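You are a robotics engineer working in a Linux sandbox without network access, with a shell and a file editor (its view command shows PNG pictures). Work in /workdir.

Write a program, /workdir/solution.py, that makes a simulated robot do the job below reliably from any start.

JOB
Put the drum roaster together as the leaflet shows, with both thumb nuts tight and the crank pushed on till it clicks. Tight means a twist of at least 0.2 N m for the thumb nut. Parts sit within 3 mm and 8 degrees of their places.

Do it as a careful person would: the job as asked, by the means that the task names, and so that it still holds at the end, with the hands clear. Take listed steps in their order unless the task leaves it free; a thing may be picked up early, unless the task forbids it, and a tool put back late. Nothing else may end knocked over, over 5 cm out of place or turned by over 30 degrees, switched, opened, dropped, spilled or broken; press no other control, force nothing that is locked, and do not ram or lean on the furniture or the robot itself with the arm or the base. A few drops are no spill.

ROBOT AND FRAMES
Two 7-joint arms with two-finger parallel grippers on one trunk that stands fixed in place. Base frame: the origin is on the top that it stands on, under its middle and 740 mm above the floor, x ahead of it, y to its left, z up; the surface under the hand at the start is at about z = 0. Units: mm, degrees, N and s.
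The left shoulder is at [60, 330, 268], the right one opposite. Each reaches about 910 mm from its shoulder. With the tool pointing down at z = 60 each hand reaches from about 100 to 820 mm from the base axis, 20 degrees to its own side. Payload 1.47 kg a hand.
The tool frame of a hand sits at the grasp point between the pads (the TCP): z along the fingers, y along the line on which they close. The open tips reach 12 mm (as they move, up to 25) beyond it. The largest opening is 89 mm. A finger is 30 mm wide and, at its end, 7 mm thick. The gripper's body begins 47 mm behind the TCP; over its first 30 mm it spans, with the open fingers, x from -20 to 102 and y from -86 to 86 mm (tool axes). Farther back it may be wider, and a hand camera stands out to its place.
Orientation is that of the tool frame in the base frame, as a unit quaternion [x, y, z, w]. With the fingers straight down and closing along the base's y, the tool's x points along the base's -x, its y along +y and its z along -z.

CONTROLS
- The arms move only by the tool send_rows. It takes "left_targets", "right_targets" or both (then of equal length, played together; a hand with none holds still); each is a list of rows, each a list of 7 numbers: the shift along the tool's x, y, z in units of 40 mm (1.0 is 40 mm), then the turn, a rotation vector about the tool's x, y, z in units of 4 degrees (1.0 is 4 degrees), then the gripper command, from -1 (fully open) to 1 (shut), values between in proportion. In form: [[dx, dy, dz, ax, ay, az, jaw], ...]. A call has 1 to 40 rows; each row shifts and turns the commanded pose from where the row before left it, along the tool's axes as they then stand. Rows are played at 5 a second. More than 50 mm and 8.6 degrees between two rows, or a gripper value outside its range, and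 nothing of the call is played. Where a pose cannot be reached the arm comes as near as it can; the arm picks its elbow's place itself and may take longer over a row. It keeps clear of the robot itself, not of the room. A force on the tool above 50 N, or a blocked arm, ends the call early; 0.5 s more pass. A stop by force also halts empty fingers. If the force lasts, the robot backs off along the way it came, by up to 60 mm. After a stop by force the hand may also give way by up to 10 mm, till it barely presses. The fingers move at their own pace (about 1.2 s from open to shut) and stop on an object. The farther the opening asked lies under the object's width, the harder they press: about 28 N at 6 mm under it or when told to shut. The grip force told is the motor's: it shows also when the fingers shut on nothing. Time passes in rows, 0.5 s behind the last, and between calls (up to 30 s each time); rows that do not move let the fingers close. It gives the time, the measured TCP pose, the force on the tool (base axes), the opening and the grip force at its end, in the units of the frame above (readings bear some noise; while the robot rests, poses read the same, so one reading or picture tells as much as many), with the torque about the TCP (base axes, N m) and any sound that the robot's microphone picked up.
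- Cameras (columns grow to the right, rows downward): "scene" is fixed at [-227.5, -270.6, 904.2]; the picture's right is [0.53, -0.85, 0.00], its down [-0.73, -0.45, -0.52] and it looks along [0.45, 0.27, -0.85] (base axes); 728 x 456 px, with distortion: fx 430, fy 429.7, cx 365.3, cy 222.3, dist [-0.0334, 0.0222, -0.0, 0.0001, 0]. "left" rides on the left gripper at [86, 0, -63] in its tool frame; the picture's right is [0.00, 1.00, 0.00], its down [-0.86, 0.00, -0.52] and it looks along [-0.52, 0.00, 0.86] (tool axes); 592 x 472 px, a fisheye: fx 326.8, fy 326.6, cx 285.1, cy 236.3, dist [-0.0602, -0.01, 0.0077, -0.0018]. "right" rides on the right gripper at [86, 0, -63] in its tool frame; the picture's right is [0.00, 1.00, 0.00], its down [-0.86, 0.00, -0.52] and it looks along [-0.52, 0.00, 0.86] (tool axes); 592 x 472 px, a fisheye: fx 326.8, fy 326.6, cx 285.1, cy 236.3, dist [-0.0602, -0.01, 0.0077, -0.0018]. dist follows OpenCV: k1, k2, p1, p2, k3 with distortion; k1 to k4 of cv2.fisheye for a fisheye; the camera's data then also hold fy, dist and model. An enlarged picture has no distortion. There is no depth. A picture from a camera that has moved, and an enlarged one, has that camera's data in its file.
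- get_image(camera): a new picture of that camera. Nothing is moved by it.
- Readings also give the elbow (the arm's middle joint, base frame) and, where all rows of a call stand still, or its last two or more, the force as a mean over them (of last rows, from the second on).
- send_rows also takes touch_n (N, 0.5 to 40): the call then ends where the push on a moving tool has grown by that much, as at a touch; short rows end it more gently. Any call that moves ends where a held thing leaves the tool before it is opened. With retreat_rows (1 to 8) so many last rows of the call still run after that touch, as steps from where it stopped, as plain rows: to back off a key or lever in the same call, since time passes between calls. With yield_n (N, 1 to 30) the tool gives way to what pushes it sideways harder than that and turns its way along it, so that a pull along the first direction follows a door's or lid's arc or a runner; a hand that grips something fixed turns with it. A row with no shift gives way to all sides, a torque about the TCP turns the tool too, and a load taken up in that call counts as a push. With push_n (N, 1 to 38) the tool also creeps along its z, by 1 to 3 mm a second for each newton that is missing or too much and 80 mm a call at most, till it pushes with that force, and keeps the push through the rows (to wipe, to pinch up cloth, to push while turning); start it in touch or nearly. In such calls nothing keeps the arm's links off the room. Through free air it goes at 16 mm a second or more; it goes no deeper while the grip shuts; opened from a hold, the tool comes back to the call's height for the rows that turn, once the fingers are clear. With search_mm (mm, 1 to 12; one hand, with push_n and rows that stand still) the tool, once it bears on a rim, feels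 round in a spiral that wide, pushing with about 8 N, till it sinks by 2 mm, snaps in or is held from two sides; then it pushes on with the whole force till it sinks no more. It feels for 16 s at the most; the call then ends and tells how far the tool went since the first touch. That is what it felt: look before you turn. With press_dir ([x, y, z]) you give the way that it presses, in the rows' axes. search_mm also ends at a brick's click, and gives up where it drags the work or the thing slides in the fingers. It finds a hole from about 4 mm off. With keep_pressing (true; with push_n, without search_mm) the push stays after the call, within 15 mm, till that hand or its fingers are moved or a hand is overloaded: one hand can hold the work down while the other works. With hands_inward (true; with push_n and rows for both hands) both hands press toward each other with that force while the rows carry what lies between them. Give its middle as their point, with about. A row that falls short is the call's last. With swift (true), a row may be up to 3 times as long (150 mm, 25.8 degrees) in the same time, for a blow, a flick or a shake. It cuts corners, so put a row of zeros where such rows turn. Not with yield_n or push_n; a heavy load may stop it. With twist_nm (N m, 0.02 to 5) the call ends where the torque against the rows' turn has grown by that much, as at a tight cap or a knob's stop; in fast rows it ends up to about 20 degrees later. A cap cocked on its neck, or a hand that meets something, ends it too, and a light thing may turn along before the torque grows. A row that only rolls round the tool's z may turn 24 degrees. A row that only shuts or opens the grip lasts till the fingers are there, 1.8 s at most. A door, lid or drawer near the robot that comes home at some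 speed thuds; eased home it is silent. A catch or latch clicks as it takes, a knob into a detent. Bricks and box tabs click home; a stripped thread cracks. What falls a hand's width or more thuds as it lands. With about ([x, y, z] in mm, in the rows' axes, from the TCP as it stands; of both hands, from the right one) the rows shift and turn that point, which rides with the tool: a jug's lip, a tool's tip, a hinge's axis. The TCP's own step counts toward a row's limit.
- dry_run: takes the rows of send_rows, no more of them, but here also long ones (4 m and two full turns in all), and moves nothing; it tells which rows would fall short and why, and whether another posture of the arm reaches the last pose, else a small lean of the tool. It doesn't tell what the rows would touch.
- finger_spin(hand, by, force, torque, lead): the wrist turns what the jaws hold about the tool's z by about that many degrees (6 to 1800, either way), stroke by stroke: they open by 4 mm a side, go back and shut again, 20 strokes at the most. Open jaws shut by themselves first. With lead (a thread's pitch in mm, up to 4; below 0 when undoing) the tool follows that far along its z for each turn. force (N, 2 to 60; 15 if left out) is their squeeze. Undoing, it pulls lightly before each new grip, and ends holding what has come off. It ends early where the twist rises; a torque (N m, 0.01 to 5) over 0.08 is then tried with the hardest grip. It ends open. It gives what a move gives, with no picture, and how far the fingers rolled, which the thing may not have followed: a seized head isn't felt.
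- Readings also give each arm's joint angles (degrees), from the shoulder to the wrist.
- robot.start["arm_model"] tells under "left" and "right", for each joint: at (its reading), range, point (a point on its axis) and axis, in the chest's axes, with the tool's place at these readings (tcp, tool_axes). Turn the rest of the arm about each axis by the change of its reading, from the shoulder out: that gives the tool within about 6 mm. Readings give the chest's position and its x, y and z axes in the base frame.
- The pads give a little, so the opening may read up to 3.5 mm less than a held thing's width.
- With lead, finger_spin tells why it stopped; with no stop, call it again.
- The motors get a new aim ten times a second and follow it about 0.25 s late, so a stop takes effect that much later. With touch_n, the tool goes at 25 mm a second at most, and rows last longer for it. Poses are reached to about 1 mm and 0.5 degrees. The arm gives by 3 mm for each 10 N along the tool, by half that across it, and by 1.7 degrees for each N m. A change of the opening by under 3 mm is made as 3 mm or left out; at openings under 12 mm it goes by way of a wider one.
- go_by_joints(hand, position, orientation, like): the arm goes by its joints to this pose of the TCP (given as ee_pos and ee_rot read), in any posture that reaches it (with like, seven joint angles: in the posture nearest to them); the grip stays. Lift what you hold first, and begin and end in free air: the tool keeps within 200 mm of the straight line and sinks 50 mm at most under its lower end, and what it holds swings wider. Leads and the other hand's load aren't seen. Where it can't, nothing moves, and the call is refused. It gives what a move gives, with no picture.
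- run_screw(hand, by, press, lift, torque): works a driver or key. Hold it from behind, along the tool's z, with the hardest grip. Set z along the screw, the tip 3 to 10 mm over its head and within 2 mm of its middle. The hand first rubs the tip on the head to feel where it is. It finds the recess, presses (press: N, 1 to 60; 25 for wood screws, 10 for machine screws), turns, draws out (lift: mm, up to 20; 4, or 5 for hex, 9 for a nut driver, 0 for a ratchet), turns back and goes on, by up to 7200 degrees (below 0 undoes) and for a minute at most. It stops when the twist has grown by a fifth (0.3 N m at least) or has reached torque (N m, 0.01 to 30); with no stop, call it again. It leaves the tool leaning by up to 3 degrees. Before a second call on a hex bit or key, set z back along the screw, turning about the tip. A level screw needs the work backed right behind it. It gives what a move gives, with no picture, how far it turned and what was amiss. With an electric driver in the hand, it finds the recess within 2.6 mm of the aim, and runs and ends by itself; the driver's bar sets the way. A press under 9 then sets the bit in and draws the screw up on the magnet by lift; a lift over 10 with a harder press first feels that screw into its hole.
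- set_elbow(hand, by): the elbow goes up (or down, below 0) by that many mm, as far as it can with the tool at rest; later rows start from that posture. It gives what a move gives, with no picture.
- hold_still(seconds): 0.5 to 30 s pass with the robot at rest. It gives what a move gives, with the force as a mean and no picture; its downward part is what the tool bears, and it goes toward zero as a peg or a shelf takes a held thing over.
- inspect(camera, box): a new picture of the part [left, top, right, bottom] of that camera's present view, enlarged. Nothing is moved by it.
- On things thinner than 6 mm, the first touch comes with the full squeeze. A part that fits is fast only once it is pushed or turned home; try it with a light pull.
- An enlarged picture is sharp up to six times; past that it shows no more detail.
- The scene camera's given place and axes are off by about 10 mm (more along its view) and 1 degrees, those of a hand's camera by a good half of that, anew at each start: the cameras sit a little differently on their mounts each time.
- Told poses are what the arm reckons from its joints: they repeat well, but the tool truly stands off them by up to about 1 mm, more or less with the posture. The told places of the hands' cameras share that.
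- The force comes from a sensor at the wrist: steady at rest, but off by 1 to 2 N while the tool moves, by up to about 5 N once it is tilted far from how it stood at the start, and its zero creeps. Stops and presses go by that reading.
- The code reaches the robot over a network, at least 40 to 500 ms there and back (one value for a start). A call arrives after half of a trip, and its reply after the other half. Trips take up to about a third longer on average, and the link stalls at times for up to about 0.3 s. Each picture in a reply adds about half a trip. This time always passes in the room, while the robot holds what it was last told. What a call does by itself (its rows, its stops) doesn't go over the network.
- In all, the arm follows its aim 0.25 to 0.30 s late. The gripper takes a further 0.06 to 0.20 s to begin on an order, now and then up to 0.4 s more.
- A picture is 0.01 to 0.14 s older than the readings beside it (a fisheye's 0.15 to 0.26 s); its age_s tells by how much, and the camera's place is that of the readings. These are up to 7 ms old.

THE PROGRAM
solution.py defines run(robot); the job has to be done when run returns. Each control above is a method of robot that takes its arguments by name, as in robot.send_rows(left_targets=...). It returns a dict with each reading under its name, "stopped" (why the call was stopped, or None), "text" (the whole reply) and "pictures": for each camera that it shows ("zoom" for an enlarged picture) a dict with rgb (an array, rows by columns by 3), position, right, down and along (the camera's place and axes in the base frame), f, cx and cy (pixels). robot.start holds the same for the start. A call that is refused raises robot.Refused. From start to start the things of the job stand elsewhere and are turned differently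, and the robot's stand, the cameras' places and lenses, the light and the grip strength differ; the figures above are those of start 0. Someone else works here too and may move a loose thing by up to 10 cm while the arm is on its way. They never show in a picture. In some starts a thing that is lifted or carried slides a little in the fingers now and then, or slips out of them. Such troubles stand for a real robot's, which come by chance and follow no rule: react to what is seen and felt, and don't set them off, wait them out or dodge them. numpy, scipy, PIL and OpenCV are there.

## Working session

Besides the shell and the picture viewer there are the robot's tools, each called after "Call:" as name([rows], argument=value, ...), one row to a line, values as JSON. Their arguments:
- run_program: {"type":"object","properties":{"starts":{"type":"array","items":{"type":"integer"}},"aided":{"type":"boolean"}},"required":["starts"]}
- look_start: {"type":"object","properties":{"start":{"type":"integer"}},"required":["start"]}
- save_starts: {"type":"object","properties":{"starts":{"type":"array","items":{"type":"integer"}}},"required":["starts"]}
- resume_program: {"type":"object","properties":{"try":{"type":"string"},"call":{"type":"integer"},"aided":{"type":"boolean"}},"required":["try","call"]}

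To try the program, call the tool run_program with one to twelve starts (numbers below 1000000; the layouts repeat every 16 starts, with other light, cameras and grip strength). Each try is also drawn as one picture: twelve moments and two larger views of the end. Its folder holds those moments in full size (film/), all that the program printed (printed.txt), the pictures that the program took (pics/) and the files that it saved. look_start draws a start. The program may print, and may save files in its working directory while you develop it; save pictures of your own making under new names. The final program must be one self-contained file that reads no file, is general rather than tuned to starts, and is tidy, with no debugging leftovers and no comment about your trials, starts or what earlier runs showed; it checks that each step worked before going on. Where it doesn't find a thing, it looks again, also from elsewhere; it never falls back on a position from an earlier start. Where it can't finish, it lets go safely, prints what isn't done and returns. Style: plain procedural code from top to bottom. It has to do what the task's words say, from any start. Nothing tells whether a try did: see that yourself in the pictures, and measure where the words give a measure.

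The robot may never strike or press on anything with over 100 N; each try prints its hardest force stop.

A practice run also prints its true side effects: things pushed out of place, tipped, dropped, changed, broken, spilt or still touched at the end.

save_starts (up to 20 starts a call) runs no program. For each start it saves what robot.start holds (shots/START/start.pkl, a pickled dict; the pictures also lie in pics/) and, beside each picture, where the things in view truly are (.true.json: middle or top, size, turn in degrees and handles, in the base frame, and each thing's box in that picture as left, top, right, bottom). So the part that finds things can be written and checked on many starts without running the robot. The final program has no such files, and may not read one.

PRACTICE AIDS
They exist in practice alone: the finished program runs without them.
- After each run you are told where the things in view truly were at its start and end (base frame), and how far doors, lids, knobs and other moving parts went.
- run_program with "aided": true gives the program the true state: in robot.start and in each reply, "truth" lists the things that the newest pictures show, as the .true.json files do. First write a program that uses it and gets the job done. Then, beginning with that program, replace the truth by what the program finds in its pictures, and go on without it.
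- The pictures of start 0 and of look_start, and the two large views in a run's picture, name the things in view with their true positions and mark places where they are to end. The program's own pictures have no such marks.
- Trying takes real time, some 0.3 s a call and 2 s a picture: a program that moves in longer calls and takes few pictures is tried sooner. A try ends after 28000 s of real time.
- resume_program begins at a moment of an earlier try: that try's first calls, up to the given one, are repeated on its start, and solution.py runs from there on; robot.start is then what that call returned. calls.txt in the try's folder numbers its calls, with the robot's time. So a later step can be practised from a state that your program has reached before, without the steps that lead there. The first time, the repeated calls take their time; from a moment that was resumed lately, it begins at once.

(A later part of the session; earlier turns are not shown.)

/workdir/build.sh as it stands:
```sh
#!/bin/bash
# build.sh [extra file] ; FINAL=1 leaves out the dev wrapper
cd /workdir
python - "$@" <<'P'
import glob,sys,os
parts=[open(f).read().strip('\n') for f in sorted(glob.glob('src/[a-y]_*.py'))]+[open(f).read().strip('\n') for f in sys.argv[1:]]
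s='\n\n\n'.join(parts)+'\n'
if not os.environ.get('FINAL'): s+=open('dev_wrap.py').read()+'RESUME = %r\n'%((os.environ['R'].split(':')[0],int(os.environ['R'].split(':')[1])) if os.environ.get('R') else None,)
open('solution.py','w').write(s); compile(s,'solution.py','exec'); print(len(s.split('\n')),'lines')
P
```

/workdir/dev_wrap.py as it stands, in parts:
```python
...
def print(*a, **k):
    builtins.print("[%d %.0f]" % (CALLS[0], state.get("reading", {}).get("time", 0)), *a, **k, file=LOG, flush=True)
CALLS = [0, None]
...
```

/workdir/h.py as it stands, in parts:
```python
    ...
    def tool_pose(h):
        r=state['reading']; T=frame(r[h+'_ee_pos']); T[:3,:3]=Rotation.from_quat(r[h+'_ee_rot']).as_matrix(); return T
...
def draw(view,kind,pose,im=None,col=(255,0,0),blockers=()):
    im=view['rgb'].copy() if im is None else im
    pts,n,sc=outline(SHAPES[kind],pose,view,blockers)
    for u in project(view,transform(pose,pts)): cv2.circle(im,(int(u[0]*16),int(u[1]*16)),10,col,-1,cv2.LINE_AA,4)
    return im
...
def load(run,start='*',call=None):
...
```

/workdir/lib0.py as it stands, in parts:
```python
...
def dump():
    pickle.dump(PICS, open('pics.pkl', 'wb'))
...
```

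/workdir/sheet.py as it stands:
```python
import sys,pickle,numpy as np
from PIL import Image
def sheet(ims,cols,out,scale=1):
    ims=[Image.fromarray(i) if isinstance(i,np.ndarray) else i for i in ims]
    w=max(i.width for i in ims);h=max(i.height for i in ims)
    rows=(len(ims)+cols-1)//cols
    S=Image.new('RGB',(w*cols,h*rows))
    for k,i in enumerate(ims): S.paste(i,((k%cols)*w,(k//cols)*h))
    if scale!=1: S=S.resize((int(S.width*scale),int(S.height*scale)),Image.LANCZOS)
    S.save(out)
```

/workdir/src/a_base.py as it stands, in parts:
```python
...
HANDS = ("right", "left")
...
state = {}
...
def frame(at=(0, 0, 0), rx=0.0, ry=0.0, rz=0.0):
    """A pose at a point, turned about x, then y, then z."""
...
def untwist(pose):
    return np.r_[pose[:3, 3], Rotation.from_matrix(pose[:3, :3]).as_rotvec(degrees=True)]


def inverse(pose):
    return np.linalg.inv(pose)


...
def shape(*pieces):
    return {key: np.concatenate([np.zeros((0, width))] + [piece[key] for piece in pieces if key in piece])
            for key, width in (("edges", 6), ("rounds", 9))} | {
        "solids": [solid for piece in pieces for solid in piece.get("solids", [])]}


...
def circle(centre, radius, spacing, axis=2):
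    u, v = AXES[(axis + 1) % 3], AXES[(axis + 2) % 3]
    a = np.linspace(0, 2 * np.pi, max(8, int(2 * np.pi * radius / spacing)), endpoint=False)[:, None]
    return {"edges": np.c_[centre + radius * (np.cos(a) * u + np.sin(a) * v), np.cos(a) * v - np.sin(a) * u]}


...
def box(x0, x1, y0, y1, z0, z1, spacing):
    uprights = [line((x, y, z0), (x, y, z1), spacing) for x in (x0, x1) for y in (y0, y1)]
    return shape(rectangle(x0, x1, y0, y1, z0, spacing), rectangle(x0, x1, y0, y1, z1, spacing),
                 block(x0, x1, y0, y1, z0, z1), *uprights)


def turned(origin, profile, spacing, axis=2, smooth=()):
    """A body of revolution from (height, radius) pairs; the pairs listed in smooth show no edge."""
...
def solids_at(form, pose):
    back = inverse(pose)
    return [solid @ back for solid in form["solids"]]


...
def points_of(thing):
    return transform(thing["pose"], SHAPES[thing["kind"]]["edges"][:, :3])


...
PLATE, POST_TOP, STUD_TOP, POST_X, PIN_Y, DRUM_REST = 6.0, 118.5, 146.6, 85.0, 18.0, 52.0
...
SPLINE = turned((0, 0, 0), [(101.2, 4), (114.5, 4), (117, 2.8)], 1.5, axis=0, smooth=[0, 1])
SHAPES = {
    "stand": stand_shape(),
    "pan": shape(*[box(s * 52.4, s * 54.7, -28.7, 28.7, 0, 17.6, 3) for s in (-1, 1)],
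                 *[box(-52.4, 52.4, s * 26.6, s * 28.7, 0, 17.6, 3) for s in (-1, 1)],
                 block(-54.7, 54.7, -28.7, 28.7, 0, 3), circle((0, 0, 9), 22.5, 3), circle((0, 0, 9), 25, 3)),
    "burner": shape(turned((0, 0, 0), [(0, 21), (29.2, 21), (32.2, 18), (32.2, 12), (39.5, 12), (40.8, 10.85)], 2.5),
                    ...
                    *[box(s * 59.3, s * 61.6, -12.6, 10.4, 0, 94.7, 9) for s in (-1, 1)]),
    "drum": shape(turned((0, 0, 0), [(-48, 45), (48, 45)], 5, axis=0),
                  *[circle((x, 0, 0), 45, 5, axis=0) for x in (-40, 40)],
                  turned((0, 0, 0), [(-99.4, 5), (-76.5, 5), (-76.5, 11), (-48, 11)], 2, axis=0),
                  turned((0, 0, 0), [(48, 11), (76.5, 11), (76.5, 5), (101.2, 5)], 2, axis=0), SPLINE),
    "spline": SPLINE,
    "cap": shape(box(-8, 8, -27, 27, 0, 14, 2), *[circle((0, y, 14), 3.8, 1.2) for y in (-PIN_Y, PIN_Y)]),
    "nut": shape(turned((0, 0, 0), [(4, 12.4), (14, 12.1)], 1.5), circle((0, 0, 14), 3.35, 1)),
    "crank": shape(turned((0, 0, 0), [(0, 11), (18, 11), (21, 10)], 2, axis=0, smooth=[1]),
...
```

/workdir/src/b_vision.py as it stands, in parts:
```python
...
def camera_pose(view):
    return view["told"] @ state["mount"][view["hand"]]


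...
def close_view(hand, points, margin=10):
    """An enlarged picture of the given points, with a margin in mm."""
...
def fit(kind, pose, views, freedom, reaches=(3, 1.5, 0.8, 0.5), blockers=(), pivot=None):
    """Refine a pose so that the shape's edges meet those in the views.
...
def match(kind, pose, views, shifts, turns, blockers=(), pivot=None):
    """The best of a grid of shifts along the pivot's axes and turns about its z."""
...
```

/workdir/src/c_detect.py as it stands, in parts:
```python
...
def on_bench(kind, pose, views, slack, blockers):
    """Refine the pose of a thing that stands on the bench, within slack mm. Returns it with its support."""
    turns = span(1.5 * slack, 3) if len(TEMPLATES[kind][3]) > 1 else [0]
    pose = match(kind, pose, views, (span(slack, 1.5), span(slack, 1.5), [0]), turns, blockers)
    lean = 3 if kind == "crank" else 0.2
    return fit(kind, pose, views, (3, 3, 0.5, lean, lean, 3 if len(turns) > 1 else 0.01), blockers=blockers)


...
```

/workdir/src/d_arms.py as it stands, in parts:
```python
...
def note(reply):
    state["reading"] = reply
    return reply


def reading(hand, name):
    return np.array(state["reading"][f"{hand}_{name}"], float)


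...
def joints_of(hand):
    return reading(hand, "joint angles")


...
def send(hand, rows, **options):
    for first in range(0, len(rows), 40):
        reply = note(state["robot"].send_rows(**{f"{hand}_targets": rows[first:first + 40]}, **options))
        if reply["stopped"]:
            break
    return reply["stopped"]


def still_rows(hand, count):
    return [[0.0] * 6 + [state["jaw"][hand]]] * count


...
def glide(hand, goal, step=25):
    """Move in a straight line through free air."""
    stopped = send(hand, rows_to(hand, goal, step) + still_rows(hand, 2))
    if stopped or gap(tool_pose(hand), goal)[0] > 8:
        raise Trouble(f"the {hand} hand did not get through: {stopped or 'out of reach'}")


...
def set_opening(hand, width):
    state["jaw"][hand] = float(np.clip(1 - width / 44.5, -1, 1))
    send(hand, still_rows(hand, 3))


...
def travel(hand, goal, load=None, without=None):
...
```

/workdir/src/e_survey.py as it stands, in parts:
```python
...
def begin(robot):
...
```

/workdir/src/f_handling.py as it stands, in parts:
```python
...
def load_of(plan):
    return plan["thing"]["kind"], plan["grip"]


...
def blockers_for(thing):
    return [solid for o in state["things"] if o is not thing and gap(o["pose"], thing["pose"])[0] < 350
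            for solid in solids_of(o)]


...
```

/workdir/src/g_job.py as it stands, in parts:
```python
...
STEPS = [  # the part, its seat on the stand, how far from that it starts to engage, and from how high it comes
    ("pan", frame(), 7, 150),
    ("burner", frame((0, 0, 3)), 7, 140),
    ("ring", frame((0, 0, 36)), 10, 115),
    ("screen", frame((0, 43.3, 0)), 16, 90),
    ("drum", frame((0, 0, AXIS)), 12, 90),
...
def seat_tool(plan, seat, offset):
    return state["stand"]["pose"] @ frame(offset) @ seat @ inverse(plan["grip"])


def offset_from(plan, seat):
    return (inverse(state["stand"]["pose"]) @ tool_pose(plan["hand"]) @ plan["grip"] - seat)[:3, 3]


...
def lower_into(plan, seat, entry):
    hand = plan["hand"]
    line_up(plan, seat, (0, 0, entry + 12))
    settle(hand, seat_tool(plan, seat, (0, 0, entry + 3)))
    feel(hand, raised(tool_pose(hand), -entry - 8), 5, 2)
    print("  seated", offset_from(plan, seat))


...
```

```bash
cd /workdir && cat > /tmp/a.py <<'E'
exec(open('h.py').read())
import re
data={}
for st in (8,11):
    V=load(10,st,66 if st==8 else 66); 
    d=pickle.load(open(f'runs/010_start{st}/pics.pkl','rb')); first=pickle.loads(d['snaps'][min(d['snaps'])]) 
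    C={v['call']:v for v in V}
    for l in open(f'runs/010_start{st}/log.txt'):
        m=re.match(r'\[(\d+) \d+\]   sight (\w+)',l)
        if m:
            v=C[int(m[1])]; k=m[2]; v['told']=camera_pose(v)
            th=min([t for t in first['things'] if t['kind']==k],key=lambda t:np.linalg.norm(t['pose'][:2,3]-v['tool'][:2,3]))
            if np.linalg.norm(th['pose'][:2,3]-v['tool'][:2,3])<110: data.setdefault(k,[]).append((v,th['pose'],st))
state['mount']={h:np.eye(4) for h in HANDS}
for k in data:
    for i,(v,p,st) in enumerate(data[k]):
        p,s=on_bench(k,p,[v],6,[]); p[2,3]={'drum':52,'crank':11}.get(k,0); data[k][i]=(v,p,st)
pickle.dump(data,open('v/x.pkl','wb'))
for k in data:
    o=[]
    for v,p,st in data[k]:
        q,s=fit(k,p,[v],(4,4,4,.2,.2,1) if k!='crank' else (4,4,4,3,3,3),reaches=(2,1.5,.8,.5,.4)); o.append(f"{st}{v['hand'][0]} {q[2,3]-p[2,3]:.1f}({s:.2f})")
    print(k,*o)
E
sed -i 's/load(10,st,66 if st==8 else 66)/load(10,st)/' /tmp/a.py; python /tmp/a.py
cat > /tmp/b.py <<'E'
exec(open('h.py').read())
V=load(10,8); C={v['call']:v for v in V}
S=state['stand']['left']
p,s=fit('cap',S@STEPS[5][1],[C[237]],(3,3,.1,.1,.1,1))
im1=draw(C[237],'cap',p); S2,s=fit('stand',S,[C[237]],(2,2,.1,.01,.01,.1),blockers=solids_at(SHAPES['cap'],p)); print(untwist(inverse(S)@S2),s,untwist(inverse(S2@STEPS[5][1])@p)); draw(C[237],'stand',S2,im1,(0,0,255),solids_at(SHAPES['cap'],p))
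S2,s=fit('stand',S,[C[273]],(2,2,.5,.01,.01,.1)); im2=draw(C[273],'stand',S2,None,(0,0,255)); 
p,s=fit('drum',S2@STEPS[4][1],[C[273]],(2,.5,.5,.01,.01,.1)); print(untwist(inverse(S2@STEPS[4][1])@p),s); draw(C[273],'drum',p,im2)
im2=cv2.resize(im2[30:326,130:426],None,fx=2,fy=2,interpolation=cv2.INTER_CUBIC)
sheet([im1,im2],2,'v/a.png',1.4)
E
python /tmp/b.py
```

```text
pan 8r 0.2(0.65) 8r 0.4(0.54) 11l 1.1(0.60) 11l 0.9(0.52)
burner 8r 0.7(0.80) 8r 0.6(0.77) 11l 0.7(0.74) 11l 0.9(0.72)
ring 8r 0.6(0.86) 8r 0.5(0.82) 11r 0.2(0.82) 11r 0.5(0.84)
screen 8l 0.4(0.84) 8l 0.5(0.82) 11r -0.0(0.76) 11r 0.2(0.74) 11r -0.8(0.60) 11r -3.5(0.43)
drum 8r 0.2(0.59) 8r 0.3(0.56) 11r 0.1(0.57) 11r -0.1(0.57)
cap 8l -0.6(0.67) 8l -0.5(0.68) 8l -2.0(0.56) 8l -0.6(0.64) 11l -1.7(0.73) 11l -0.6(0.77) 11l -2.7(0.54) 11l -2.8(0.59) 11r 0.0(0.00) 11r 0.0(0.00)
nut 8l -0.6(0.79) 8l -0.3(0.76) 8r -0.7(0.78) 8r -0.4(0.71) 11l -0.7(0.80) 11l -0.1(0.76) 11r -0.7(0.80) 11r -0.7(0.79)
crank 8l -0.0(0.79) 11r -0.2(0.60) 11r -1.0(0.59)
[ 0.51  0.3   0.02 -0.    0.   -0.11] 0.21414905430094314 [ 0.67 -0.57 -0.04 -0.    0.01 -0.64]
[ 0.16 -0.48  0.03  0.    0.   -0.02] 0.5902869030036704
```

View /workdir/v/a.png

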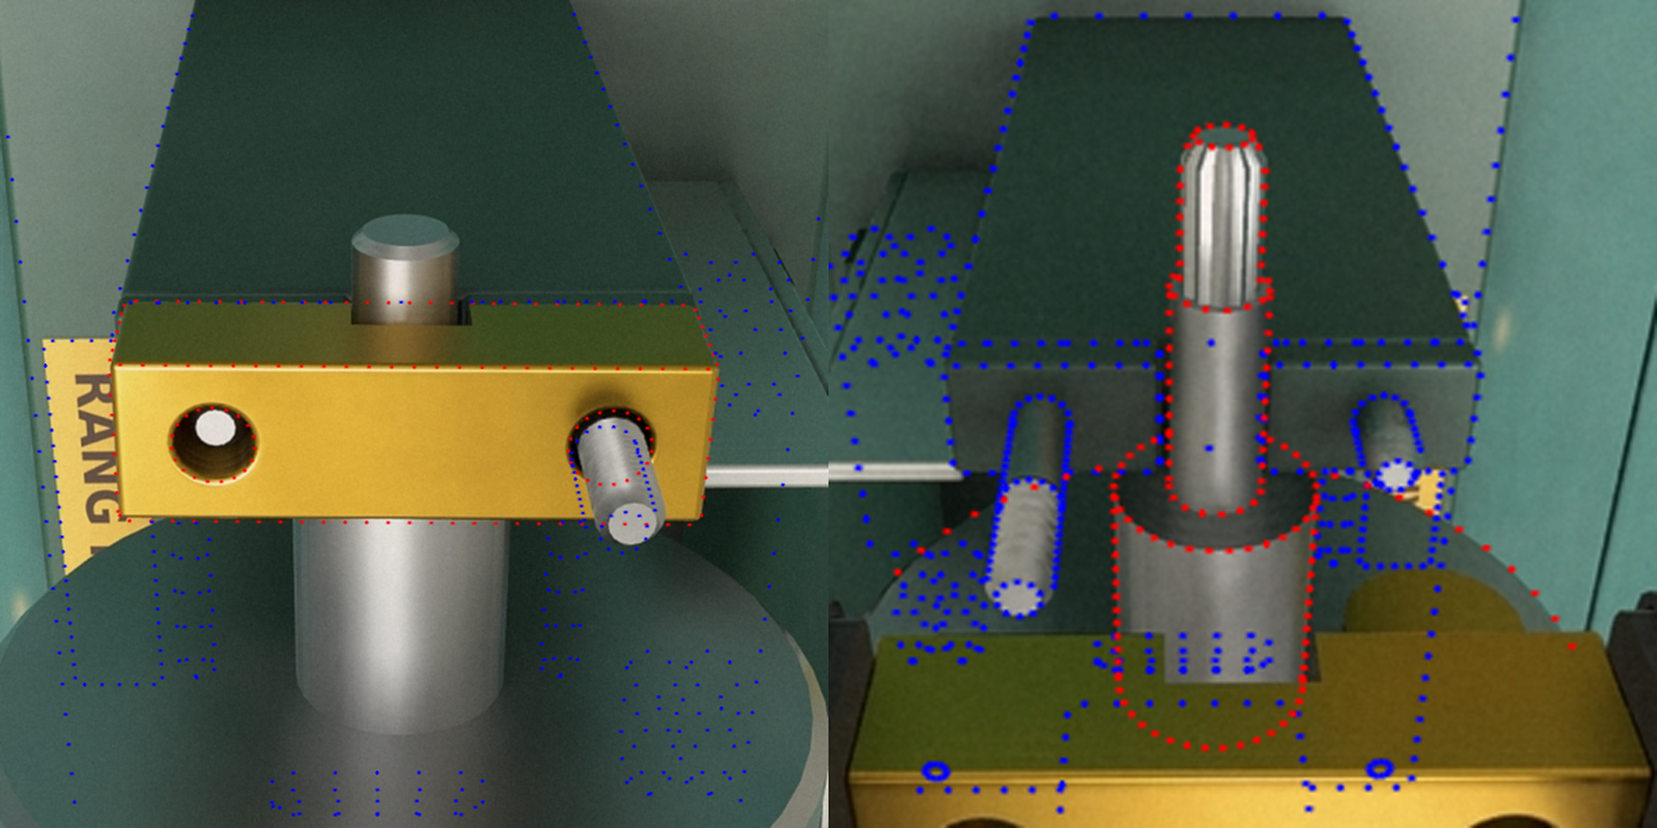

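```bash
cd /workdir && cat > /tmp/a.py <<'E'
exec(open('h.py').read())
data=pickle.load(open('v/x.pkl','rb'))
def cap(hx,hy,z0,z1,r):
    return shape(*[box(-hx, hx, s * 5.6, s * hy, z0, 5.5, 2) for s in ()], box(-hx,hx,-hy,hy,z0,z1,2), *[circle((0, y, 14), r, 1.2) for y in (-PIN_Y, PIN_Y)])
def rep(k):
    o=[]
    for v,p,st in data[k][:8]:
        q,s=fit(k,p,[v],(4,4,4,.2,.2,1),reaches=(2,1.5,.8,.5)); o.append(f"{st}{v['hand'][0]} {q[2,3]-p[2,3]:.1f}({s:.2f})")
    print(k,*o)
V=load(11,8); held=[(v,) for v in V if v['call'] in (272,278,283,296)]
for (v,) in held: v['told']=camera_pose(v)
grip=state['held']['grip']; state['mount']={h:np.eye(4) for h in HANDS}
for p in [(8,27,0,14,3.8),(7.8,26.8,0.1,13.85,3.8),(7.75,26.7,0.2,13.8,3.8),(7.7,26.6,0.3,13.7,3.8),(7.7,26.7,0.2,13.8,3.7)]:
    SHAPES['cap']=cap(*p); print(p); rep('cap')
    print([(untwist(inverse(v['tool']@grip)@q)[:3].round(1),round(s,2)) for (v,) in held for q,s in [fit('cap',v['tool']@grip@frame((1.5,0,1.5)),[v],(4,4,4,.2,.2,1),reaches=(2,1.5,.8,.5))]])
for r in (12.1,12.05,12.0):
    SHAPES['nut']=shape(turned((0, 0, 0), [(4, 12.4), (14, r)], 1.5), circle((0, 0, 14), 3.35, 1)); rep('nut')
for f,r in ((48,45),(49,44),(49.5,43.5),(50,43)):
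    SHAPES['drum']=shape(turned((0, 0, 0), [(-f,r),(-48, 45), (48, 45),(f,r)], 5, axis=0),
                  *[circle((x, 0, 0), 45, 5, axis=0) for x in (-40, 40)],
                  turned((0, 0, 0), [(-99.4, 5), (-76.5, 5), (-76.5, 11), (-f, 11)], 2, axis=0),
                  turned((0, 0, 0), [(f, 11), (76.5, 11), (76.5, 5), (101.2, 5)], 2, axis=0), SPLINE); rep('drum')
E
python /tmp/a.py
```

```text
(8, 27, 0, 14, 3.8)
cap 8l -0.6(0.73) 8l -0.5(0.73) 8l -2.1(0.59) 8l -0.2(0.68) 11l -1.7(0.77) 11l -0.6(0.79) 11l -2.6(0.60) 11l -2.8(0.63)
[(array([-0.4,  0.3, -1.5]), 0.68), (array([ 0.2,  0.3, -1.3]), 0.69), (array([-0.2,  0.2, -1.2]), 0.71), (array([-0.2,  0.1, -0.4]), 0.74)]
(7.8, 26.8, 0.1, 13.85, 3.8)
cap 8l 0.6(0.89) 8l 0.3(0.86) 8l -0.4(0.63) 8l 1.2(0.82) 11l -0.4(0.84) 11l 0.2(0.82) 11l -1.0(0.67) 11l -0.1(0.65)
[(array([ 0.4,  0.5, -0.7]), 0.78), (array([ 0.8,  0.3, -0.7]), 0.8), (array([ 0.5,  0.2, -0.5]), 0.81), (array([0.8, 0.2, 0.5]), 0.79)]
(7.75, 26.7, 0.2, 13.8, 3.8)
cap 8l 1.2(0.89) 8l 0.7(0.87) 8l 0.6(0.62) 8l 1.7(0.80) 11l 0.2(0.85) 11l 0.6(0.83) 11l -0.4(0.69) 11l -1.3(0.74)
[(array([ 0.7,  0.5, -0.4]), 0.77), (array([ 1.1,  0.4, -0.4]), 0.78), (array([ 0.8,  0.2, -0.2]), 0.81), (array([1.1, 0.2, 0.8]), 0.78)]
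(7.7, 26.6, 0.3, 13.7, 3.8)
cap 8l 1.8(0.86) 8l 1.2(0.84) 8l 0.9(0.64) 8l 1.4(0.73) 11l 0.8(0.82) 11l 1.1(0.79) 11l 0.0(0.72) 11l -0.6(0.77)
[(array([1.4, 0.6, 0.2]), 0.74), (array([2.1, 0.6, 0.5]), 0.74), (array([1.8, 0.4, 0.7]), 0.75), (array([1.8, 0.4, 1.5]), 0.72)]
(7.7, 26.7, 0.2, 13.8, 3.7)
cap 8l 1.3(0.90) 8l 0.8(0.86) 8l 0.1(0.59) 8l 1.2(0.77) 11l 0.3(0.80) 11l 0.8(0.78) 11l -0.6(0.66) 11l -1.3(0.75)
[(array([ 0.8,  0.5, -0.3]), 0.76), (array([ 1.3,  0.4, -0.3]), 0.76), (array([ 0.9,  0.3, -0.1]), 0.79), (array([1.2, 0.3, 0.9]), 0.73)]
nut 8l -0.6(0.81) 8l -0.4(0.79) 8r -0.7(0.80) 8r -0.4(0.74) 11l -0.7(0.81) 11l -0.1(0.78) 11r -0.7(0.82) 11r -0.7(0.82)
nut 8l -0.2(0.80) 8l -0.1(0.78) 8r -0.2(0.79) 8r -0.0(0.73) 11l -0.2(0.80) 11l 0.2(0.77) 11r -0.2(0.82) 11r -0.4(0.80)
nut 8l 0.3(0.79) 8l 0.2(0.76) 8r 0.4(0.78) 8r 0.3(0.72) 11l 0.3(0.79) 11l 0.4(0.76) 11r 0.2(0.80) 11r -0.1(0.79)
drum 8r 0.1(0.61) 8r 0.3(0.61) 11r 0.0(0.59) 11r -0.2(0.60)
drum 8r 0.3(0.58) 8r 0.4(0.57) 11r 0.2(0.55) 11r -0.0(0.57)
drum 8r 0.2(0.60) 8r 0.3(0.57) 11r 0.1(0.58) 11r -0.2(0.58)
drum 8r 0.1(0.67) 8r 0.3(0.59) 11r 0.0(0.64) 11r -0.1(0.61)
```

```bash
cd /workdir && python - <<'E'
p='src/a_base.py'; s=open(p).read()
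s=s.replace('box(-8, 8, -27, 27, 0, 14, 2)','box(-7.8, 7.8, -26.75, 26.75, 0.15, 13.85, 2)').replace('(14, 12.1)','(14, 12)')
s=s.replace('[(-48, 45), (48, 45)]','[(-50, 43), (-48, 45), (48, 45), (50, 43)]').replace('(-48, 11)','(-50, 11)').replace('[(48, 11)','[(50, 11)')
open(p,'w').write(s)
E
cat > /tmp/a.py <<'E'
exec(open('h.py').read())
V=load(11,8); C={v['call']:v for v in V}
st=state['stand']; print(untwist(st['left']),untwist(st['right']),[untwist(m) for m in state['mount'].values()])
cap=state['held']['thing']; grip=state['held']['grip']; seat=STEPS[6][1]
for c in (272,278,283,296,318):
    v=C[c]; cap['pose'],s=fit('cap',v['tool']@grip,[v],(4,4,4,2,2,2),reaches=(2,1.5,.8,.5))
    for fr in ((3,3,3,.01,.01,.1),(3,3,3,1,1,1)):
        pv=st['left']@frame(seat[:3,3])
        S,s2=fit('stand',st['left'],[v],fr,(3,2,1.2,.8,.5),blockers_for(st),pv)
        print(c,v['tool'][:3,3],'cap',untwist(inverse(st['left']@seat)@cap['pose']),round(s,2),'stand',untwist(inverse(st['left']@seat)@S@seat),round(s2,2))
E
python /tmp/a.py; grep 'cal\|mount' runs/010_start8/log.txt
```

```text
[332.46  11.05   6.97  -0.    -0.   -93.53] [332.12  10.4    6.61  -0.    -0.   -94.21] [array([4.45, 1.33, 7.17, 0.26, 0.49, 0.16]), array([-6.25,  1.51, 11.87, -0.06,  0.31,  0.19])]
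272 [327.3 -73.5 190.3] cap [ 1.15  0.19 41.6  -0.16  0.08  0.1 ] 0.83 stand [ 0.54  0.01 -0.39 -0.    0.   -0.01] 0.68
272 [327.3 -73.5 190.3] cap [ 1.15  0.19 41.6  -0.16  0.08  0.1 ] 0.83 stand [ 0.46  0.04 -0.54 -0.16  0.06 -0.05] 0.74
278 [327.8 -72.  190.4] cap [-0.03  0.49 41.67 -0.03  1.04 -0.21] 0.8 stand [ 0.63 -0.04 -0.59 -0.    0.    0.  ] 0.67
278 [327.8 -72.  190.4] cap [-0.03  0.49 41.67 -0.03  1.04 -0.21] 0.8 stand [ 0.51 -0.   -0.82 -0.19  0.05 -0.01] 0.74
283 [326.9 -72.7 189.6] cap [ 0.28 -0.54 41.07 -0.08  1.37 -0.14] 0.81 stand [ 0.5  -0.16 -0.61 -0.    0.    0.01] 0.67
283 [326.9 -72.7 189.6] cap [ 0.28 -0.54 41.07 -0.08  1.37 -0.14] 0.81 stand [ 0.25 -0.1  -0.98 -0.19 -0.04  0.04] 0.75
296 [327.9 -72.6 189.6] cap [ 0.72  0.29 42.05 -0.34  0.4  -0.25] 0.81 stand [ 0.78  0.06  0.41 -0.    0.   -0.02] 0.66
296 [327.9 -72.6 189.6] cap [ 0.72  0.29 42.05 -0.34  0.4  -0.25] 0.81 stand [ 0.5   0.09 -0.02 -0.17 -0.08 -0.03] 0.71
318 [327.9 -71.5 188.3] cap [ 0.15  0.47 41.32  1.02 -0.11 -0.28] 0.81 stand [ 0.84 -0.31 -0.33 -0.    0.   -0.01] 0.64
318 [327.9 -71.5 188.3] cap [ 0.15  0.47 41.32  1.02 -0.11 -0.28] 0.81 stand [ 0.43 -0.26 -0.98 -0.23 -0.13 -0.  ] 0.72
[7 11] right cal 50 [332.57   2.93  14.2   -0.22  -0.61 -94.03] 0.78
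[11 14] right cal 60 [327.21   3.28  11.86  -0.31  -0.51 -94.36] 0.72
[15 18] right cal 140 [324.23  12.35  13.66  -0.79   0.22 -94.24] 0.77
[19 22] right cal 215 [329.72  17.41  13.71  -0.35   0.71 -94.09] 0.78
[23 26] right cal 300 [339.84  11.24  13.32   0.36   0.14 -94.25] 0.78
[23 26] right mount [  4.45   1.33   7.17   0.26   0.49   0.16 332.12  10.4    6.61 -94.21] worst 3.5
[39 44] left cal 50 [330.07  15.03  18.83  -0.45  -0.05 -93.41] 0.78
[43 47] left cal 60 [323.25  13.98  15.11  -0.31  -0.29 -93.56] 0.73
[47 50] left cal 140 [327.85   5.    17.13   0.1   -0.15 -93.51] 0.8
[51 55] left cal 215 [334.06   6.67  19.07   0.17   0.34 -93.3 ] 0.78
[55 58] left cal 300 [338.31  15.06  17.71  -0.28   0.59 -93.43] 0.8
[55 58] left mount [ -6.25   1.51  11.87  -0.06   0.31   0.19 332.46  11.05   6.97 -93.53] worst 3.4
```

```bash
cd /workdir && cat > x2.py <<'E'
def run(robot):
    begin(robot)
    kind, seat, entry, height = STEPS[7]
    plan = state["held"]; hand = plan["hand"]
    state["stand"]["pose"] = state["stand"][hand]
    travel(hand, seat_tool(plan, seat, (0, 0, height)), load_of(plan), plan["thing"])
    lower_into(plan, seat, entry)
    set_opening(hand, 33)
    glide(hand, tool_pose(hand) @ frame(rz=-60), 15)
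    print(joints_of(hand))
    for _ in range(5):
        note(state["robot"].finger_spin(hand=hand, by=1800, lead=1.0, torque=0.3))
        print("  spun", offset_from(plan, seat), {k: v for k, v in state["reading"].items() if k[:4] not in ("left", "righ", "pict", "text", "ches", "trut")})
        close_view(hand, points_of(plan["thing"] | {"pose": state["stand"]["pose"] @ seat}), 25)
        print([t for t in CALLS[1] if "nut" in t["name"]] if isinstance(CALLS[1], list) else CALLS[1])
        if state["reading"]["stopped"]:
            break
    set_opening(hand, 0)
    for tq in (0.15, 0.25, 0.3, 0.35):
        a = tool_pose(hand)
        send(hand, [[0, 0, 0, 0, 0, 0.2, 1]] * 30, twist_nm=tq)
        print(tq, untwist(inverse(a) @ tool_pose(hand)))
        send(hand, still_rows(hand, 3))
        close_view(hand, points_of(plan["thing"] | {"pose": state["stand"]["pose"] @ seat}), 25)
        print([t for t in CALLS[1] if "nut" in t["name"]] if isinstance(CALLS[1], list) else CALLS[1])
    for i in range(8):
        send(hand, [[0, 0, 0, 0, 0, 0.25, 1]] * 5 + still_rows(hand, 2))
    close_view(hand, points_of(plan["thing"] | {"pose": state["stand"]["pose"] @ seat}), 25)
    print([t for t in CALLS[1] if "nut" in t["name"]] if isinstance(CALLS[1], list) else CALLS[1])
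E
R=010_start8:290 ./build.sh x2.py
```

```text
1431 lines
```

Call:
resume_program(try="010_start8", call=290, aided=true)

```text
start 8: the program ran to its end; ended at 641 s after 37 calls; force stops 0; side effects: roaster nut1 is still touched; picture: runs/012_start8/film.png
truly, at the start (base frame, mm): chaff pan middle [163.0, 174.0, 9.0], turned 1.0 degrees; spirit burner middle [459.0, -10.0, 21.0], turned 58.0 degrees; flame ring middle [106.0, -97.0, 9.0], turned 78.0 degrees; wind screen middle [423.0, 266.0, 48.0], turned -101.0 degrees; roasting drum middle [269.0, -193.0, 52.0], turned -91.0 degrees; bearing cap middle [141.0, 88.0, 7.0], turned 180.0 degrees; bearing cap middle [202.0, 254.0, 7.0], turned -84.0 degrees; thumb nut middle [328.0, 173.0, 7.0], turned -128.0 degrees; thumb nut middle [350.0, 218.0, 7.0], turned 162.0 degrees; roaster crank middle [193.0, -326.0, 11.0], turned 106.0 degrees; leaflet middle [600.0, -43.0, 133.0], turned -95.0 degrees; drum rest middle [260.0, -193.0, 6.0], turned -91.0 degrees
truly, at the end (base frame, mm): chaff pan middle [333.0, 11.0, 15.0], turned -94.0 degrees; spirit burner middle [333.0, 12.0, 30.0], turned 84.0 degrees; flame ring middle [333.0, 11.0, 51.0], turned -75.0 degrees; wind screen middle [376.0, 8.0, 54.0], turned -94.0 degrees; roasting drum middle [332.0, 3.0, 125.0], turned 176.0 degrees; bearing cap middle [339.0, 96.0, 132.0], turned 85.0 degrees; bearing cap middle [327.0, -75.0, 144.0], turned -91.0 degrees; thumb nut middle [328.0, 173.0, 7.0], turned -128.0 degrees; thumb nut middle [357.0, 95.0, 146.0], turned 12.0 degrees; roaster crank middle [193.0, -326.0, 11.0], turned 106.0 degrees; leaflet middle [600.0, -43.0, 133.0], turned -95.0 degrees; drum rest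 middle [260.0, -194.0, 6.0], turned -91.0 degrees; mill crank middle [394.0, 493.0, 15.0], turned -4.0 degrees; wooden crank grip middle [272.0, 501.0, 19.0], turned -94.0 degrees
```

```bash
cd /workdir; cut -c1-500 runs/012_start8/log.txt
```

```text
[291 442]    . go_b l 0  [351.4, 219.1, 269.7] F [0.1, 0.4, -0.1] T [-0.06, 0.01, 0.0] w 26.0 [  22  -33   -1  140   -1   73 -109] [  22  -33   -1  140    0   73 -109]
[292 445]    . go_b l 0  [354.8, 94.7, 227.8] F [0.0, 0.5, 0.0] T [-0.07, 0.0, 0.0] w 26.0 [ 34 -17   4 135   1  63 124] [ 39 -17   0 135   0  63 125]
[293 450]    . send l 2  [354.8, 94.8, 227.8] F [0.0, 0.5, 0.0] T [-0.07, 0.0, 0.0] w 26.0  
[294 451]    . send l 5  [355.8, 95.4, 194.8] F [-0.1, 0.3, 0.4] T [-0.04, -0.03, 0.0] w 26.0  
[295 453]   grip nut [-0.45 -0.61 -0.38 -0.04 -0.79  0.01] 0.78
[295 453]   stand [-0.2   1.1   0.13 -0.   -0.    0.02] 0.69
[296 453]    . send l 3  [356.9, 95.5, 185.5] F [0.0, 0.2, 0.1] T [-0.03, 0.0, 0.0] w 26.0  
[297 454]    . send l 13 {'touch_n': 5} [357.4, 94.6, 173.4] F [0.3, 0.2, 0.7] T [-0.1, 0.0, 0.0] w 26.0   stopped in row 9 (left hand): touch
[297 456]   seated [0.57 0.39 5.5 ]
[298 456]    . send l 3  [357.4, 94.6, 173.4] F [-0.2, 0.4, 0.6] T [-0.07, -0.05, 0.0] w 32.8  
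[299 458]    . send l 11  [357.2, 95.1, 173.4] F [-0.1, 0.3, 0.4] T [-0.05, -0.03, 0.0] w 32.8  
[299 461] [ -4.1 -17.2  41.3 139.6  12.6  54.9 175. ]
[300 461]    . fing l 0 {'by': 1800, 'lead': 1.0, 'torque': 0.3} [357.0, 94.3, 171.6] F [0.2, 0.3, 0.6] T [-0.05, 0.01, 0.0] w 38.5 [  34  -13    4  140    0   54 -125]  fingers rolled: 1210.0 strokes: 7
[300 528]   spun [-0.17  0.98  3.71] {'stopped': None, 'time': 528.4, 'fingers rolled': 1210.0, 'strokes': 7}
[301 528] [{'name': 'thumb nut', 'centre': [328.0, 173.0, 7.0], 'size': [24.0, 24.0, 14.0], 'yaw': -128.0, 'tilt': 0, 'foot_top_z': [0.0, 14.0]}, {'name': 'thumb nut', 'centre': [357.0, 95.0, 149.0], 'size': [24.0, 24.0, 14.0], 'yaw': -118.0, 'tilt': 0, 'foot_top_z': [142.0, 156.0]}]
[302 528]    . fing l 0 {'by': 1800, 'lead': 1.0, 'torque': 0.3} [357.1, 94.6, 168.9] F [-0.4, 0.5, 0.4] T [-0.08, -0.07, 0.0] w 37.2 [  37  -13    1  141    0   52 -155]  fingers rolled: 930.0 strokes: 6
[302 590]   spun [0.33 1.05 1.  ] {'stopped': None, 'time': 590.4, 'fingers rolled': 930.0, 'strokes': 6}
[303 590] [{'name': 'thumb nut', 'centre': [328.0, 173.0, 7.0], 'size': [24.0, 24.0, 14.0], 'yaw': -128.0, 'tilt': 0, 'foot_top_z': [0.0, 14.0]}, {'name': 'thumb nut', 'centre': [357.0, 95.0, 146.0], 'size': [24.0, 24.0, 14.0], 'yaw': 31.0, 'tilt': 0, 'foot_top_z': [139.0, 153.0]}]
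[304 590]    . fing l 0 {'by': 1800, 'lead': 1.0, 'torque': 0.3} [357.4, 94.4, 168.6] F [-0.1, 0.1, 0.4] T [-0.01, -0.04, -0.01] w 36.5 [ 19 -14  19 141   5  52   9]  fingers rolled: 1.0 strokes: 2 stopped: the twist at the wrist rose to the torque asked for
[304 612]   spun [-0.13  0.11  0.71] {'stopped': 'the twist at the wrist rose to the torque asked for', 'time': 611.5, 'fingers rolled': 1.0, 'strokes': 2}
[305 612] [{'name': 'thumb nut', 'centre': [328.0, 173.0, 7.0], 'size': [24.0, 24.0, 14.0], 'yaw': -128.0, 'tilt': 0, 'foot_top_z': [0.0, 14.0]}, {'name': 'thumb nut', 'centre': [357.0, 95.0, 146.0], 'size': [24.0, 24.0, 14.0], 'yaw': 19.0, 'tilt': 0, 'foot_top_z': [139.0, 153.0]}]
[306 612]    . send l 3  [357.4, 94.3, 168.6] F [0.0, 0.4, 0.2] T [-0.1, -0.02, -0.08] w 24.0  
[307 613]    . send l 30 {'twist_nm': 0.15} [357.5, 94.3, 168.6] F [0.1, 0.1, 0.6] T [-0.03, -0.07, -0.18] w 24.0   stopped in row 3 (left hand): the torque grew by the amount asked; the commanded pose is now the measured one
[307 614] 0.15 [ 0.09 -0.04  0.   -0.    0.    0.58]
[308 614]    . send l 3  [357.5, 94.3, 168.6] F [-0.6, 0.7, 1.5] T [0.09, 0.04, -0.13] w 24.0  
[309 615] [{'name': 'thumb nut', 'centre': [328.0, 173.0, 7.0], 'size': [24.0, 24.0, 14.0], 'yaw': -128.0, 'tilt': 0, 'foot_top_z': [0.0, 14.0]}, {'name': 'thumb nut', 'centre': [357.0, 95.0, 146.0], 'size': [24.0, 24.0, 14.0], 'yaw': 19.0, 'tilt': 0, 'foot_top_z': [139.0, 153.0]}]
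[310 615]    . send l 30 {'twist_nm': 0.25} [357.6, 94.3, 168.6] F [0.3, 0.2, 0.4] T [-0.04, -0.01, -0.17] w 24.0   stopped in row 3 (left hand): the torque grew by the amount asked; the commanded pose is now the measured one
[310 617] 0.25 [ 0.09 -0.04  0.   -0.14 -0.08  0.81]
[311 617]    . send l 3  [357.6, 94.3, 168.6] F [-0.7, 0.5, 0.8] T [-0.06, 0.0, -0.17] w 24.0  
[312 618] [{'name': 'thumb nut', 'centre': [328.0, 173.0, 7.0], 'size': [24.0, 24.0, 14.0], 'yaw': -128.0, 'tilt': 0, 'foot_top_z': [0.0, 14.0]}, {'name': 'thumb nut', 'centre': [357.0, 95.0, 146.0], 'size': [24.0, 24.0, 14.0], 'yaw': 20.0, 'tilt': 0, 'foot_top_z': [139.0, 153.0]}]
[313 618]    . send l 30 {'twist_nm': 0.3} [357.7, 94.2, 168.4] F [0.2, 0.5, 0.8] T [-0.13, 0.06, -0.1] w 24.0   stopped in row 3 (left hand): the torque grew by the amount asked; the commanded pose is now the measured one
[313 619] 0.3 [0.13 0.05 0.2  0.   0.   0.7 ]
[314 619]    . send l 3  [357.7, 94.2, 168.4] F [0.1, 0.3, 0.6] T [-0.22, 0.13, 0.04] w 24.0  
[315 620] [{'name': 'thumb nut', 'centre': [328.0, 173.0, 7.0], 'size': [24.0, 24.0, 14.0], 'yaw': -128.0, 'tilt': 0, 'foot_top_z': [0.0, 14.0]}, {'name': 'thumb nut', 'centre': [357.0, 95.0, 146.0], 'size': [24.0, 24.0, 14.0], 'yaw': 19.0, 'tilt': 0, 'foot_top_z': [139.0, 153.0]}]
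[316 620]    . send l 30 {'twist_nm': 0.35} [357.8, 94.1, 168.4] F [0.1, 0.5, 0.6] T [-0.11, 0.08, 0.02] w 24.5   stopped in row 8 (left hand): the torque grew by the amount asked; the commanded pose is now the measured one
[316 624] 0.35 [ 0.13  0.04 -0.   -0.08  0.14  4.62]
[317 624]    . send l 3  [357.8, 94.1, 168.4] F [-0.1, 0.4, 0.3] T [0.06, -0.1, 0.2] w 24.5  
[318 625] [{'name': 'thumb nut', 'centre': [328.0, 173.0, 7.0], 'size': [24.0, 24.0, 14.0], 'yaw': -128.0, 'tilt': 0, 'foot_top_z': [0.0, 14.0]}, {'name': 'thumb nut', 'centre': [357.0, 95.0, 146.0], 'size': [24.0, 24.0, 14.0], 'yaw': 16.0, 'tilt': 0, 'foot_top_z': [139.0, 153.0]}]
[319 625]    . send l 7  [357.9, 94.0, 168.4] F [0.2, -0.4, 0.5] T [-0.04, 0.02, 0.41] w 24.8  
[320 627]    . send l 7  [357.9, 93.9, 168.4] F [-0.5, -0.4, 0.3] T [0.02, -0.16, 0.16] w 25.2  
[321 629]    . send l 7  [357.8, 93.9, 168.3] F [-0.1, 0.0, 0.4] T [0.1, -0.13, 0.2] w 25.5  
[322 631]    . send l 7  [357.8, 93.9, 168.3] F [-0.2, 0.2, 0.3] T [-0.05, -0.03, 0.26] w 26.0  
[323 633]    . send l 7  [357.8, 93.7, 168.3] F [0.1, -0.1, -0.1] T [-0.02, -0.03, 0.22] w 26.0  
[324 635]    . send l 7  [357.7, 93.7, 168.2] F [0.1, 0.4, 0.4] T [-0.07, 0.0, 0.15] w 25.5  
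[325 637]    . send l 7  [357.6, 93.8, 168.2] F [1.2, -2.1, 0.4] T [-0.1, 0.0, 0.05] w 25.5  
[326 639]    . send l 7  [357.4, 94.2, 168.2] F [-0.2, 0.5, 0.3] T [-0.04, -0.07, -0.1] w 24.8  
[327 641] [{'name': 'thumb nut', 'centre': [328.0, 173.0, 7.0], 'size': [24.0, 24.0, 14.0], 'yaw': -128.0, 'tilt': 0, 'foot_top_z': [0.0, 14.0]}, {'name': 'thumb nut', 'centre': [357.0, 95.0, 146.0], 'size': [24.0, 24.0, 14.0], 'yaw': 12.0, 'tilt': 0, 'foot_top_z': [139.0, 153.0]}]
[327 641] SNAP
```

```bash
cd /workdir && cat > x2.py <<'E'
def run(robot):
    begin(robot)
    kind, seat, entry, height = STEPS[7]
    plan = state["held"]; hand = plan["hand"]
    state["stand"]["pose"] = state["stand"][hand]
    travel(hand, seat_tool(plan, seat, (0, 0, height)), load_of(plan), plan["thing"])
    lower_into(plan, seat, entry)
    for tq in (0.1, 0.2, 0.3, 0.3, 0.35, 0.4, 0.5, 0.8):
      for _ in range(4 if tq == 0.1 else 1):
        note(state["robot"].finger_spin(hand=hand, by=1800 if tq == 0.1 else 400, lead=1.0, torque=tq))
        close_view(hand, points_of(plan["thing"] | {"pose": state["stand"]["pose"] @ seat}), 25)
        print([t["yaw"] for t in CALLS[1] if "nut" in t["name"] and t["centre"][2] > 50], reading(hand, "grip_force"))
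        if state["reading"]["stopped"]:
            break
    set_opening(hand, 0)
    print(reading(hand, "grip_force"))
E
R=010_start8:290 ./build.sh x2.py
```

```text
1418 lines
```

Call:
resume_program(try="010_start8", call=290, aided=true)

```text
start 8: the program ran to its end; ended at 769 s after 28 calls; force stops 0; side effects: roaster nut1 is still touched; picture: runs/013_start8/film.png
truly, at the start (base frame, mm): chaff pan middle [163.0, 174.0, 9.0], turned 1.0 degrees; spirit burner middle [459.0, -10.0, 21.0], turned 58.0 degrees; flame ring middle [106.0, -97.0, 9.0], turned 78.0 degrees; wind screen middle [423.0, 266.0, 48.0], turned -101.0 degrees; roasting drum middle [269.0, -193.0, 52.0], turned -91.0 degrees; bearing cap middle [141.0, 88.0, 7.0], turned 180.0 degrees; bearing cap middle [202.0, 254.0, 7.0], turned -84.0 degrees; thumb nut middle [328.0, 173.0, 7.0], turned -128.0 degrees; thumb nut middle [350.0, 218.0, 7.0], turned 162.0 degrees; roaster crank middle [193.0, -326.0, 11.0], turned 106.0 degrees; leaflet middle [600.0, -43.0, 133.0], turned -95.0 degrees; drum rest middle [260.0, -193.0, 6.0], turned -91.0 degrees
truly, at the end (base frame, mm): chaff pan middle [333.0, 11.0, 15.0], turned -94.0 degrees; spirit burner middle [333.0, 12.0, 30.0], turned 84.0 degrees; flame ring middle [333.0, 11.0, 51.0], turned -75.0 degrees; wind screen middle [376.0, 8.0, 54.0], turned -94.0 degrees; roasting drum middle [332.0, 3.0, 125.0], turned 176.0 degrees; bearing cap middle [339.0, 96.0, 132.0], turned 85.0 degrees; bearing cap middle [327.0, -75.0, 144.0], turned -91.0 degrees; thumb nut middle [328.0, 173.0, 7.0], turned -128.0 degrees; thumb nut middle [357.0, 95.0, 146.0], turned 10.0 degrees; roaster crank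 middle [193.0, -326.0, 11.0], turned 106.0 degrees; leaflet middle [600.0, -43.0, 133.0], turned -95.0 degrees; drum rest middle [260.0, -194.0, 6.0], turned -91.0 degrees; mill crank middle [394.0, 493.0, 15.0], turned -4.0 degrees; wooden crank grip middle [272.0, 501.0, 19.0], turned -94.0 degrees
```

```bash
cd /workdir; cut -c1-500 runs/013_start8/log.txt | tail -n +9
```

```text
[297 456]   seated [0.68 0.36 5.68]
[298 456]    . fing l 0 {'by': 1800, 'lead': 1.0, 'torque': 0.1} [357.4, 94.9, 171.7] F [0.0, 0.4, 0.3] T [-0.06, -0.02, 0.0] w 38.8 [  43  -13   -5  140   -2   53 -164]  fingers rolled: 1190.0 strokes: 7
[299 523] [-91.0] 0.1
[300 523]    . fing l 0 {'by': 1800, 'lead': 1.0, 'torque': 0.1} [357.2, 94.9, 169.2] F [0.1, 0.7, 0.7] T [-0.11, -0.01, 0.0] w 38.8 [  39  -13    0  141    0   52 -156]  fingers rolled: 890.0 strokes: 6
[301 585] [99.0] 0.1
[302 585]    . fing l 0 {'by': 1800, 'lead': 1.0, 'torque': 0.1} [357.2, 94.5, 169.1] F [-0.2, 0.2, 0.6] T [-0.03, -0.05, -0.01] w 39.2 [ 28 -13  10 141   3  52 -65]  fingers rolled: 69.0 strokes: 3 stopped: the twist at the wrist rose to the torque asked for
[303 610] [33.0] 0.1
[304 610]    . fing l 0 {'by': 400, 'lead': 1.0, 'torque': 0.2} [357.1, 94.5, 169.1] F [0.0, 0.3, 0.3] T [-0.05, -0.02, 0.0] w 37.2 [ 29 -13   9 141   3  52 -76]  fingers rolled: 1.0 strokes: 2 stopped: the twist at the wrist rose to the torque asked for
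[305 622] [22.0] 0.1
[306 622]    . fing l 0 {'by': 400, 'lead': 1.0, 'torque': 0.3} [357.2, 94.6, 169.0] F [-0.1, 0.4, 0.0] T [-0.06, -0.05, -0.01] w 36.5 [ 30 -13   8 141   3  52 -82]  fingers rolled: 1.0 strokes: 2 stopped: the twist at the wrist rose to the torque asked for
[307 635] [16.0] 0.1
[308 635]    . fing l 0 {'by': 400, 'lead': 1.0, 'torque': 0.3} [357.1, 94.5, 168.9] F [0.4, 0.1, 0.2] T [-0.02, 0.03, -0.01] w 36.5 [ 30 -13   8 141   3  52 -85]  fingers rolled: 1.0 strokes: 2 stopped: the twist at the wrist rose to the torque asked for
[309 647] [15.0] 0.0
[310 647]    . fing l 0 {'by': 400, 'lead': 1.0, 'torque': 0.35} [357.1, 94.5, 168.8] F [0.5, 0.4, 0.0] T [-0.07, 0.05, -0.01] w 36.5 [ 31 -13   7 141   2  52 -88]  fingers rolled: 1.0 strokes: 2 stopped: the twist at the wrist rose to the torque asked for
[311 660] [14.0] 0.0
[312 660]    . fing l 0 {'by': 400, 'lead': 1.0, 'torque': 0.4} [357.3, 94.7, 168.4] F [-0.3, 0.5, 0.7] T [-0.09, -0.06, 0.0] w 37.2 [ 20 -14  18 141   5  52   0]  fingers rolled: 329.0 strokes: 4 stopped: the twist at the wrist rose to the torque asked for
[313 698] [13.0] 0.2
[314 698]    . fing l 0 {'by': 400, 'lead': 1.0, 'torque': 0.5} [357.3, 94.7, 168.0] F [-0.2, 0.8, 0.6] T [-0.12, -0.04, -0.02] w 37.2 [ 20 -14  18 141   6  52   0]  fingers rolled: 228.0 strokes: 5 stopped: the twist at the wrist rose to the torque asked for
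[315 735] [11.0] 0.2
[316 735]    . fing l 0 {'by': 400, 'lead': 1.0, 'torque': 0.8} [357.6, 94.4, 168.0] F [-0.2, 0.7, 0.7] T [-0.1, -0.05, -0.01] w 37.2 [ 24 -13  14 141   5  52 -39]  fingers rolled: 400.0 strokes: 4
[317 767] [9.0] 0.1
[318 767]    . send l 3  [357.6, 94.4, 168.0] F [-0.8, 0.4, 0.8] T [-0.04, -0.22, -0.18] w 24.8  
[318 769] 27.9
[318 769] SNAP
```

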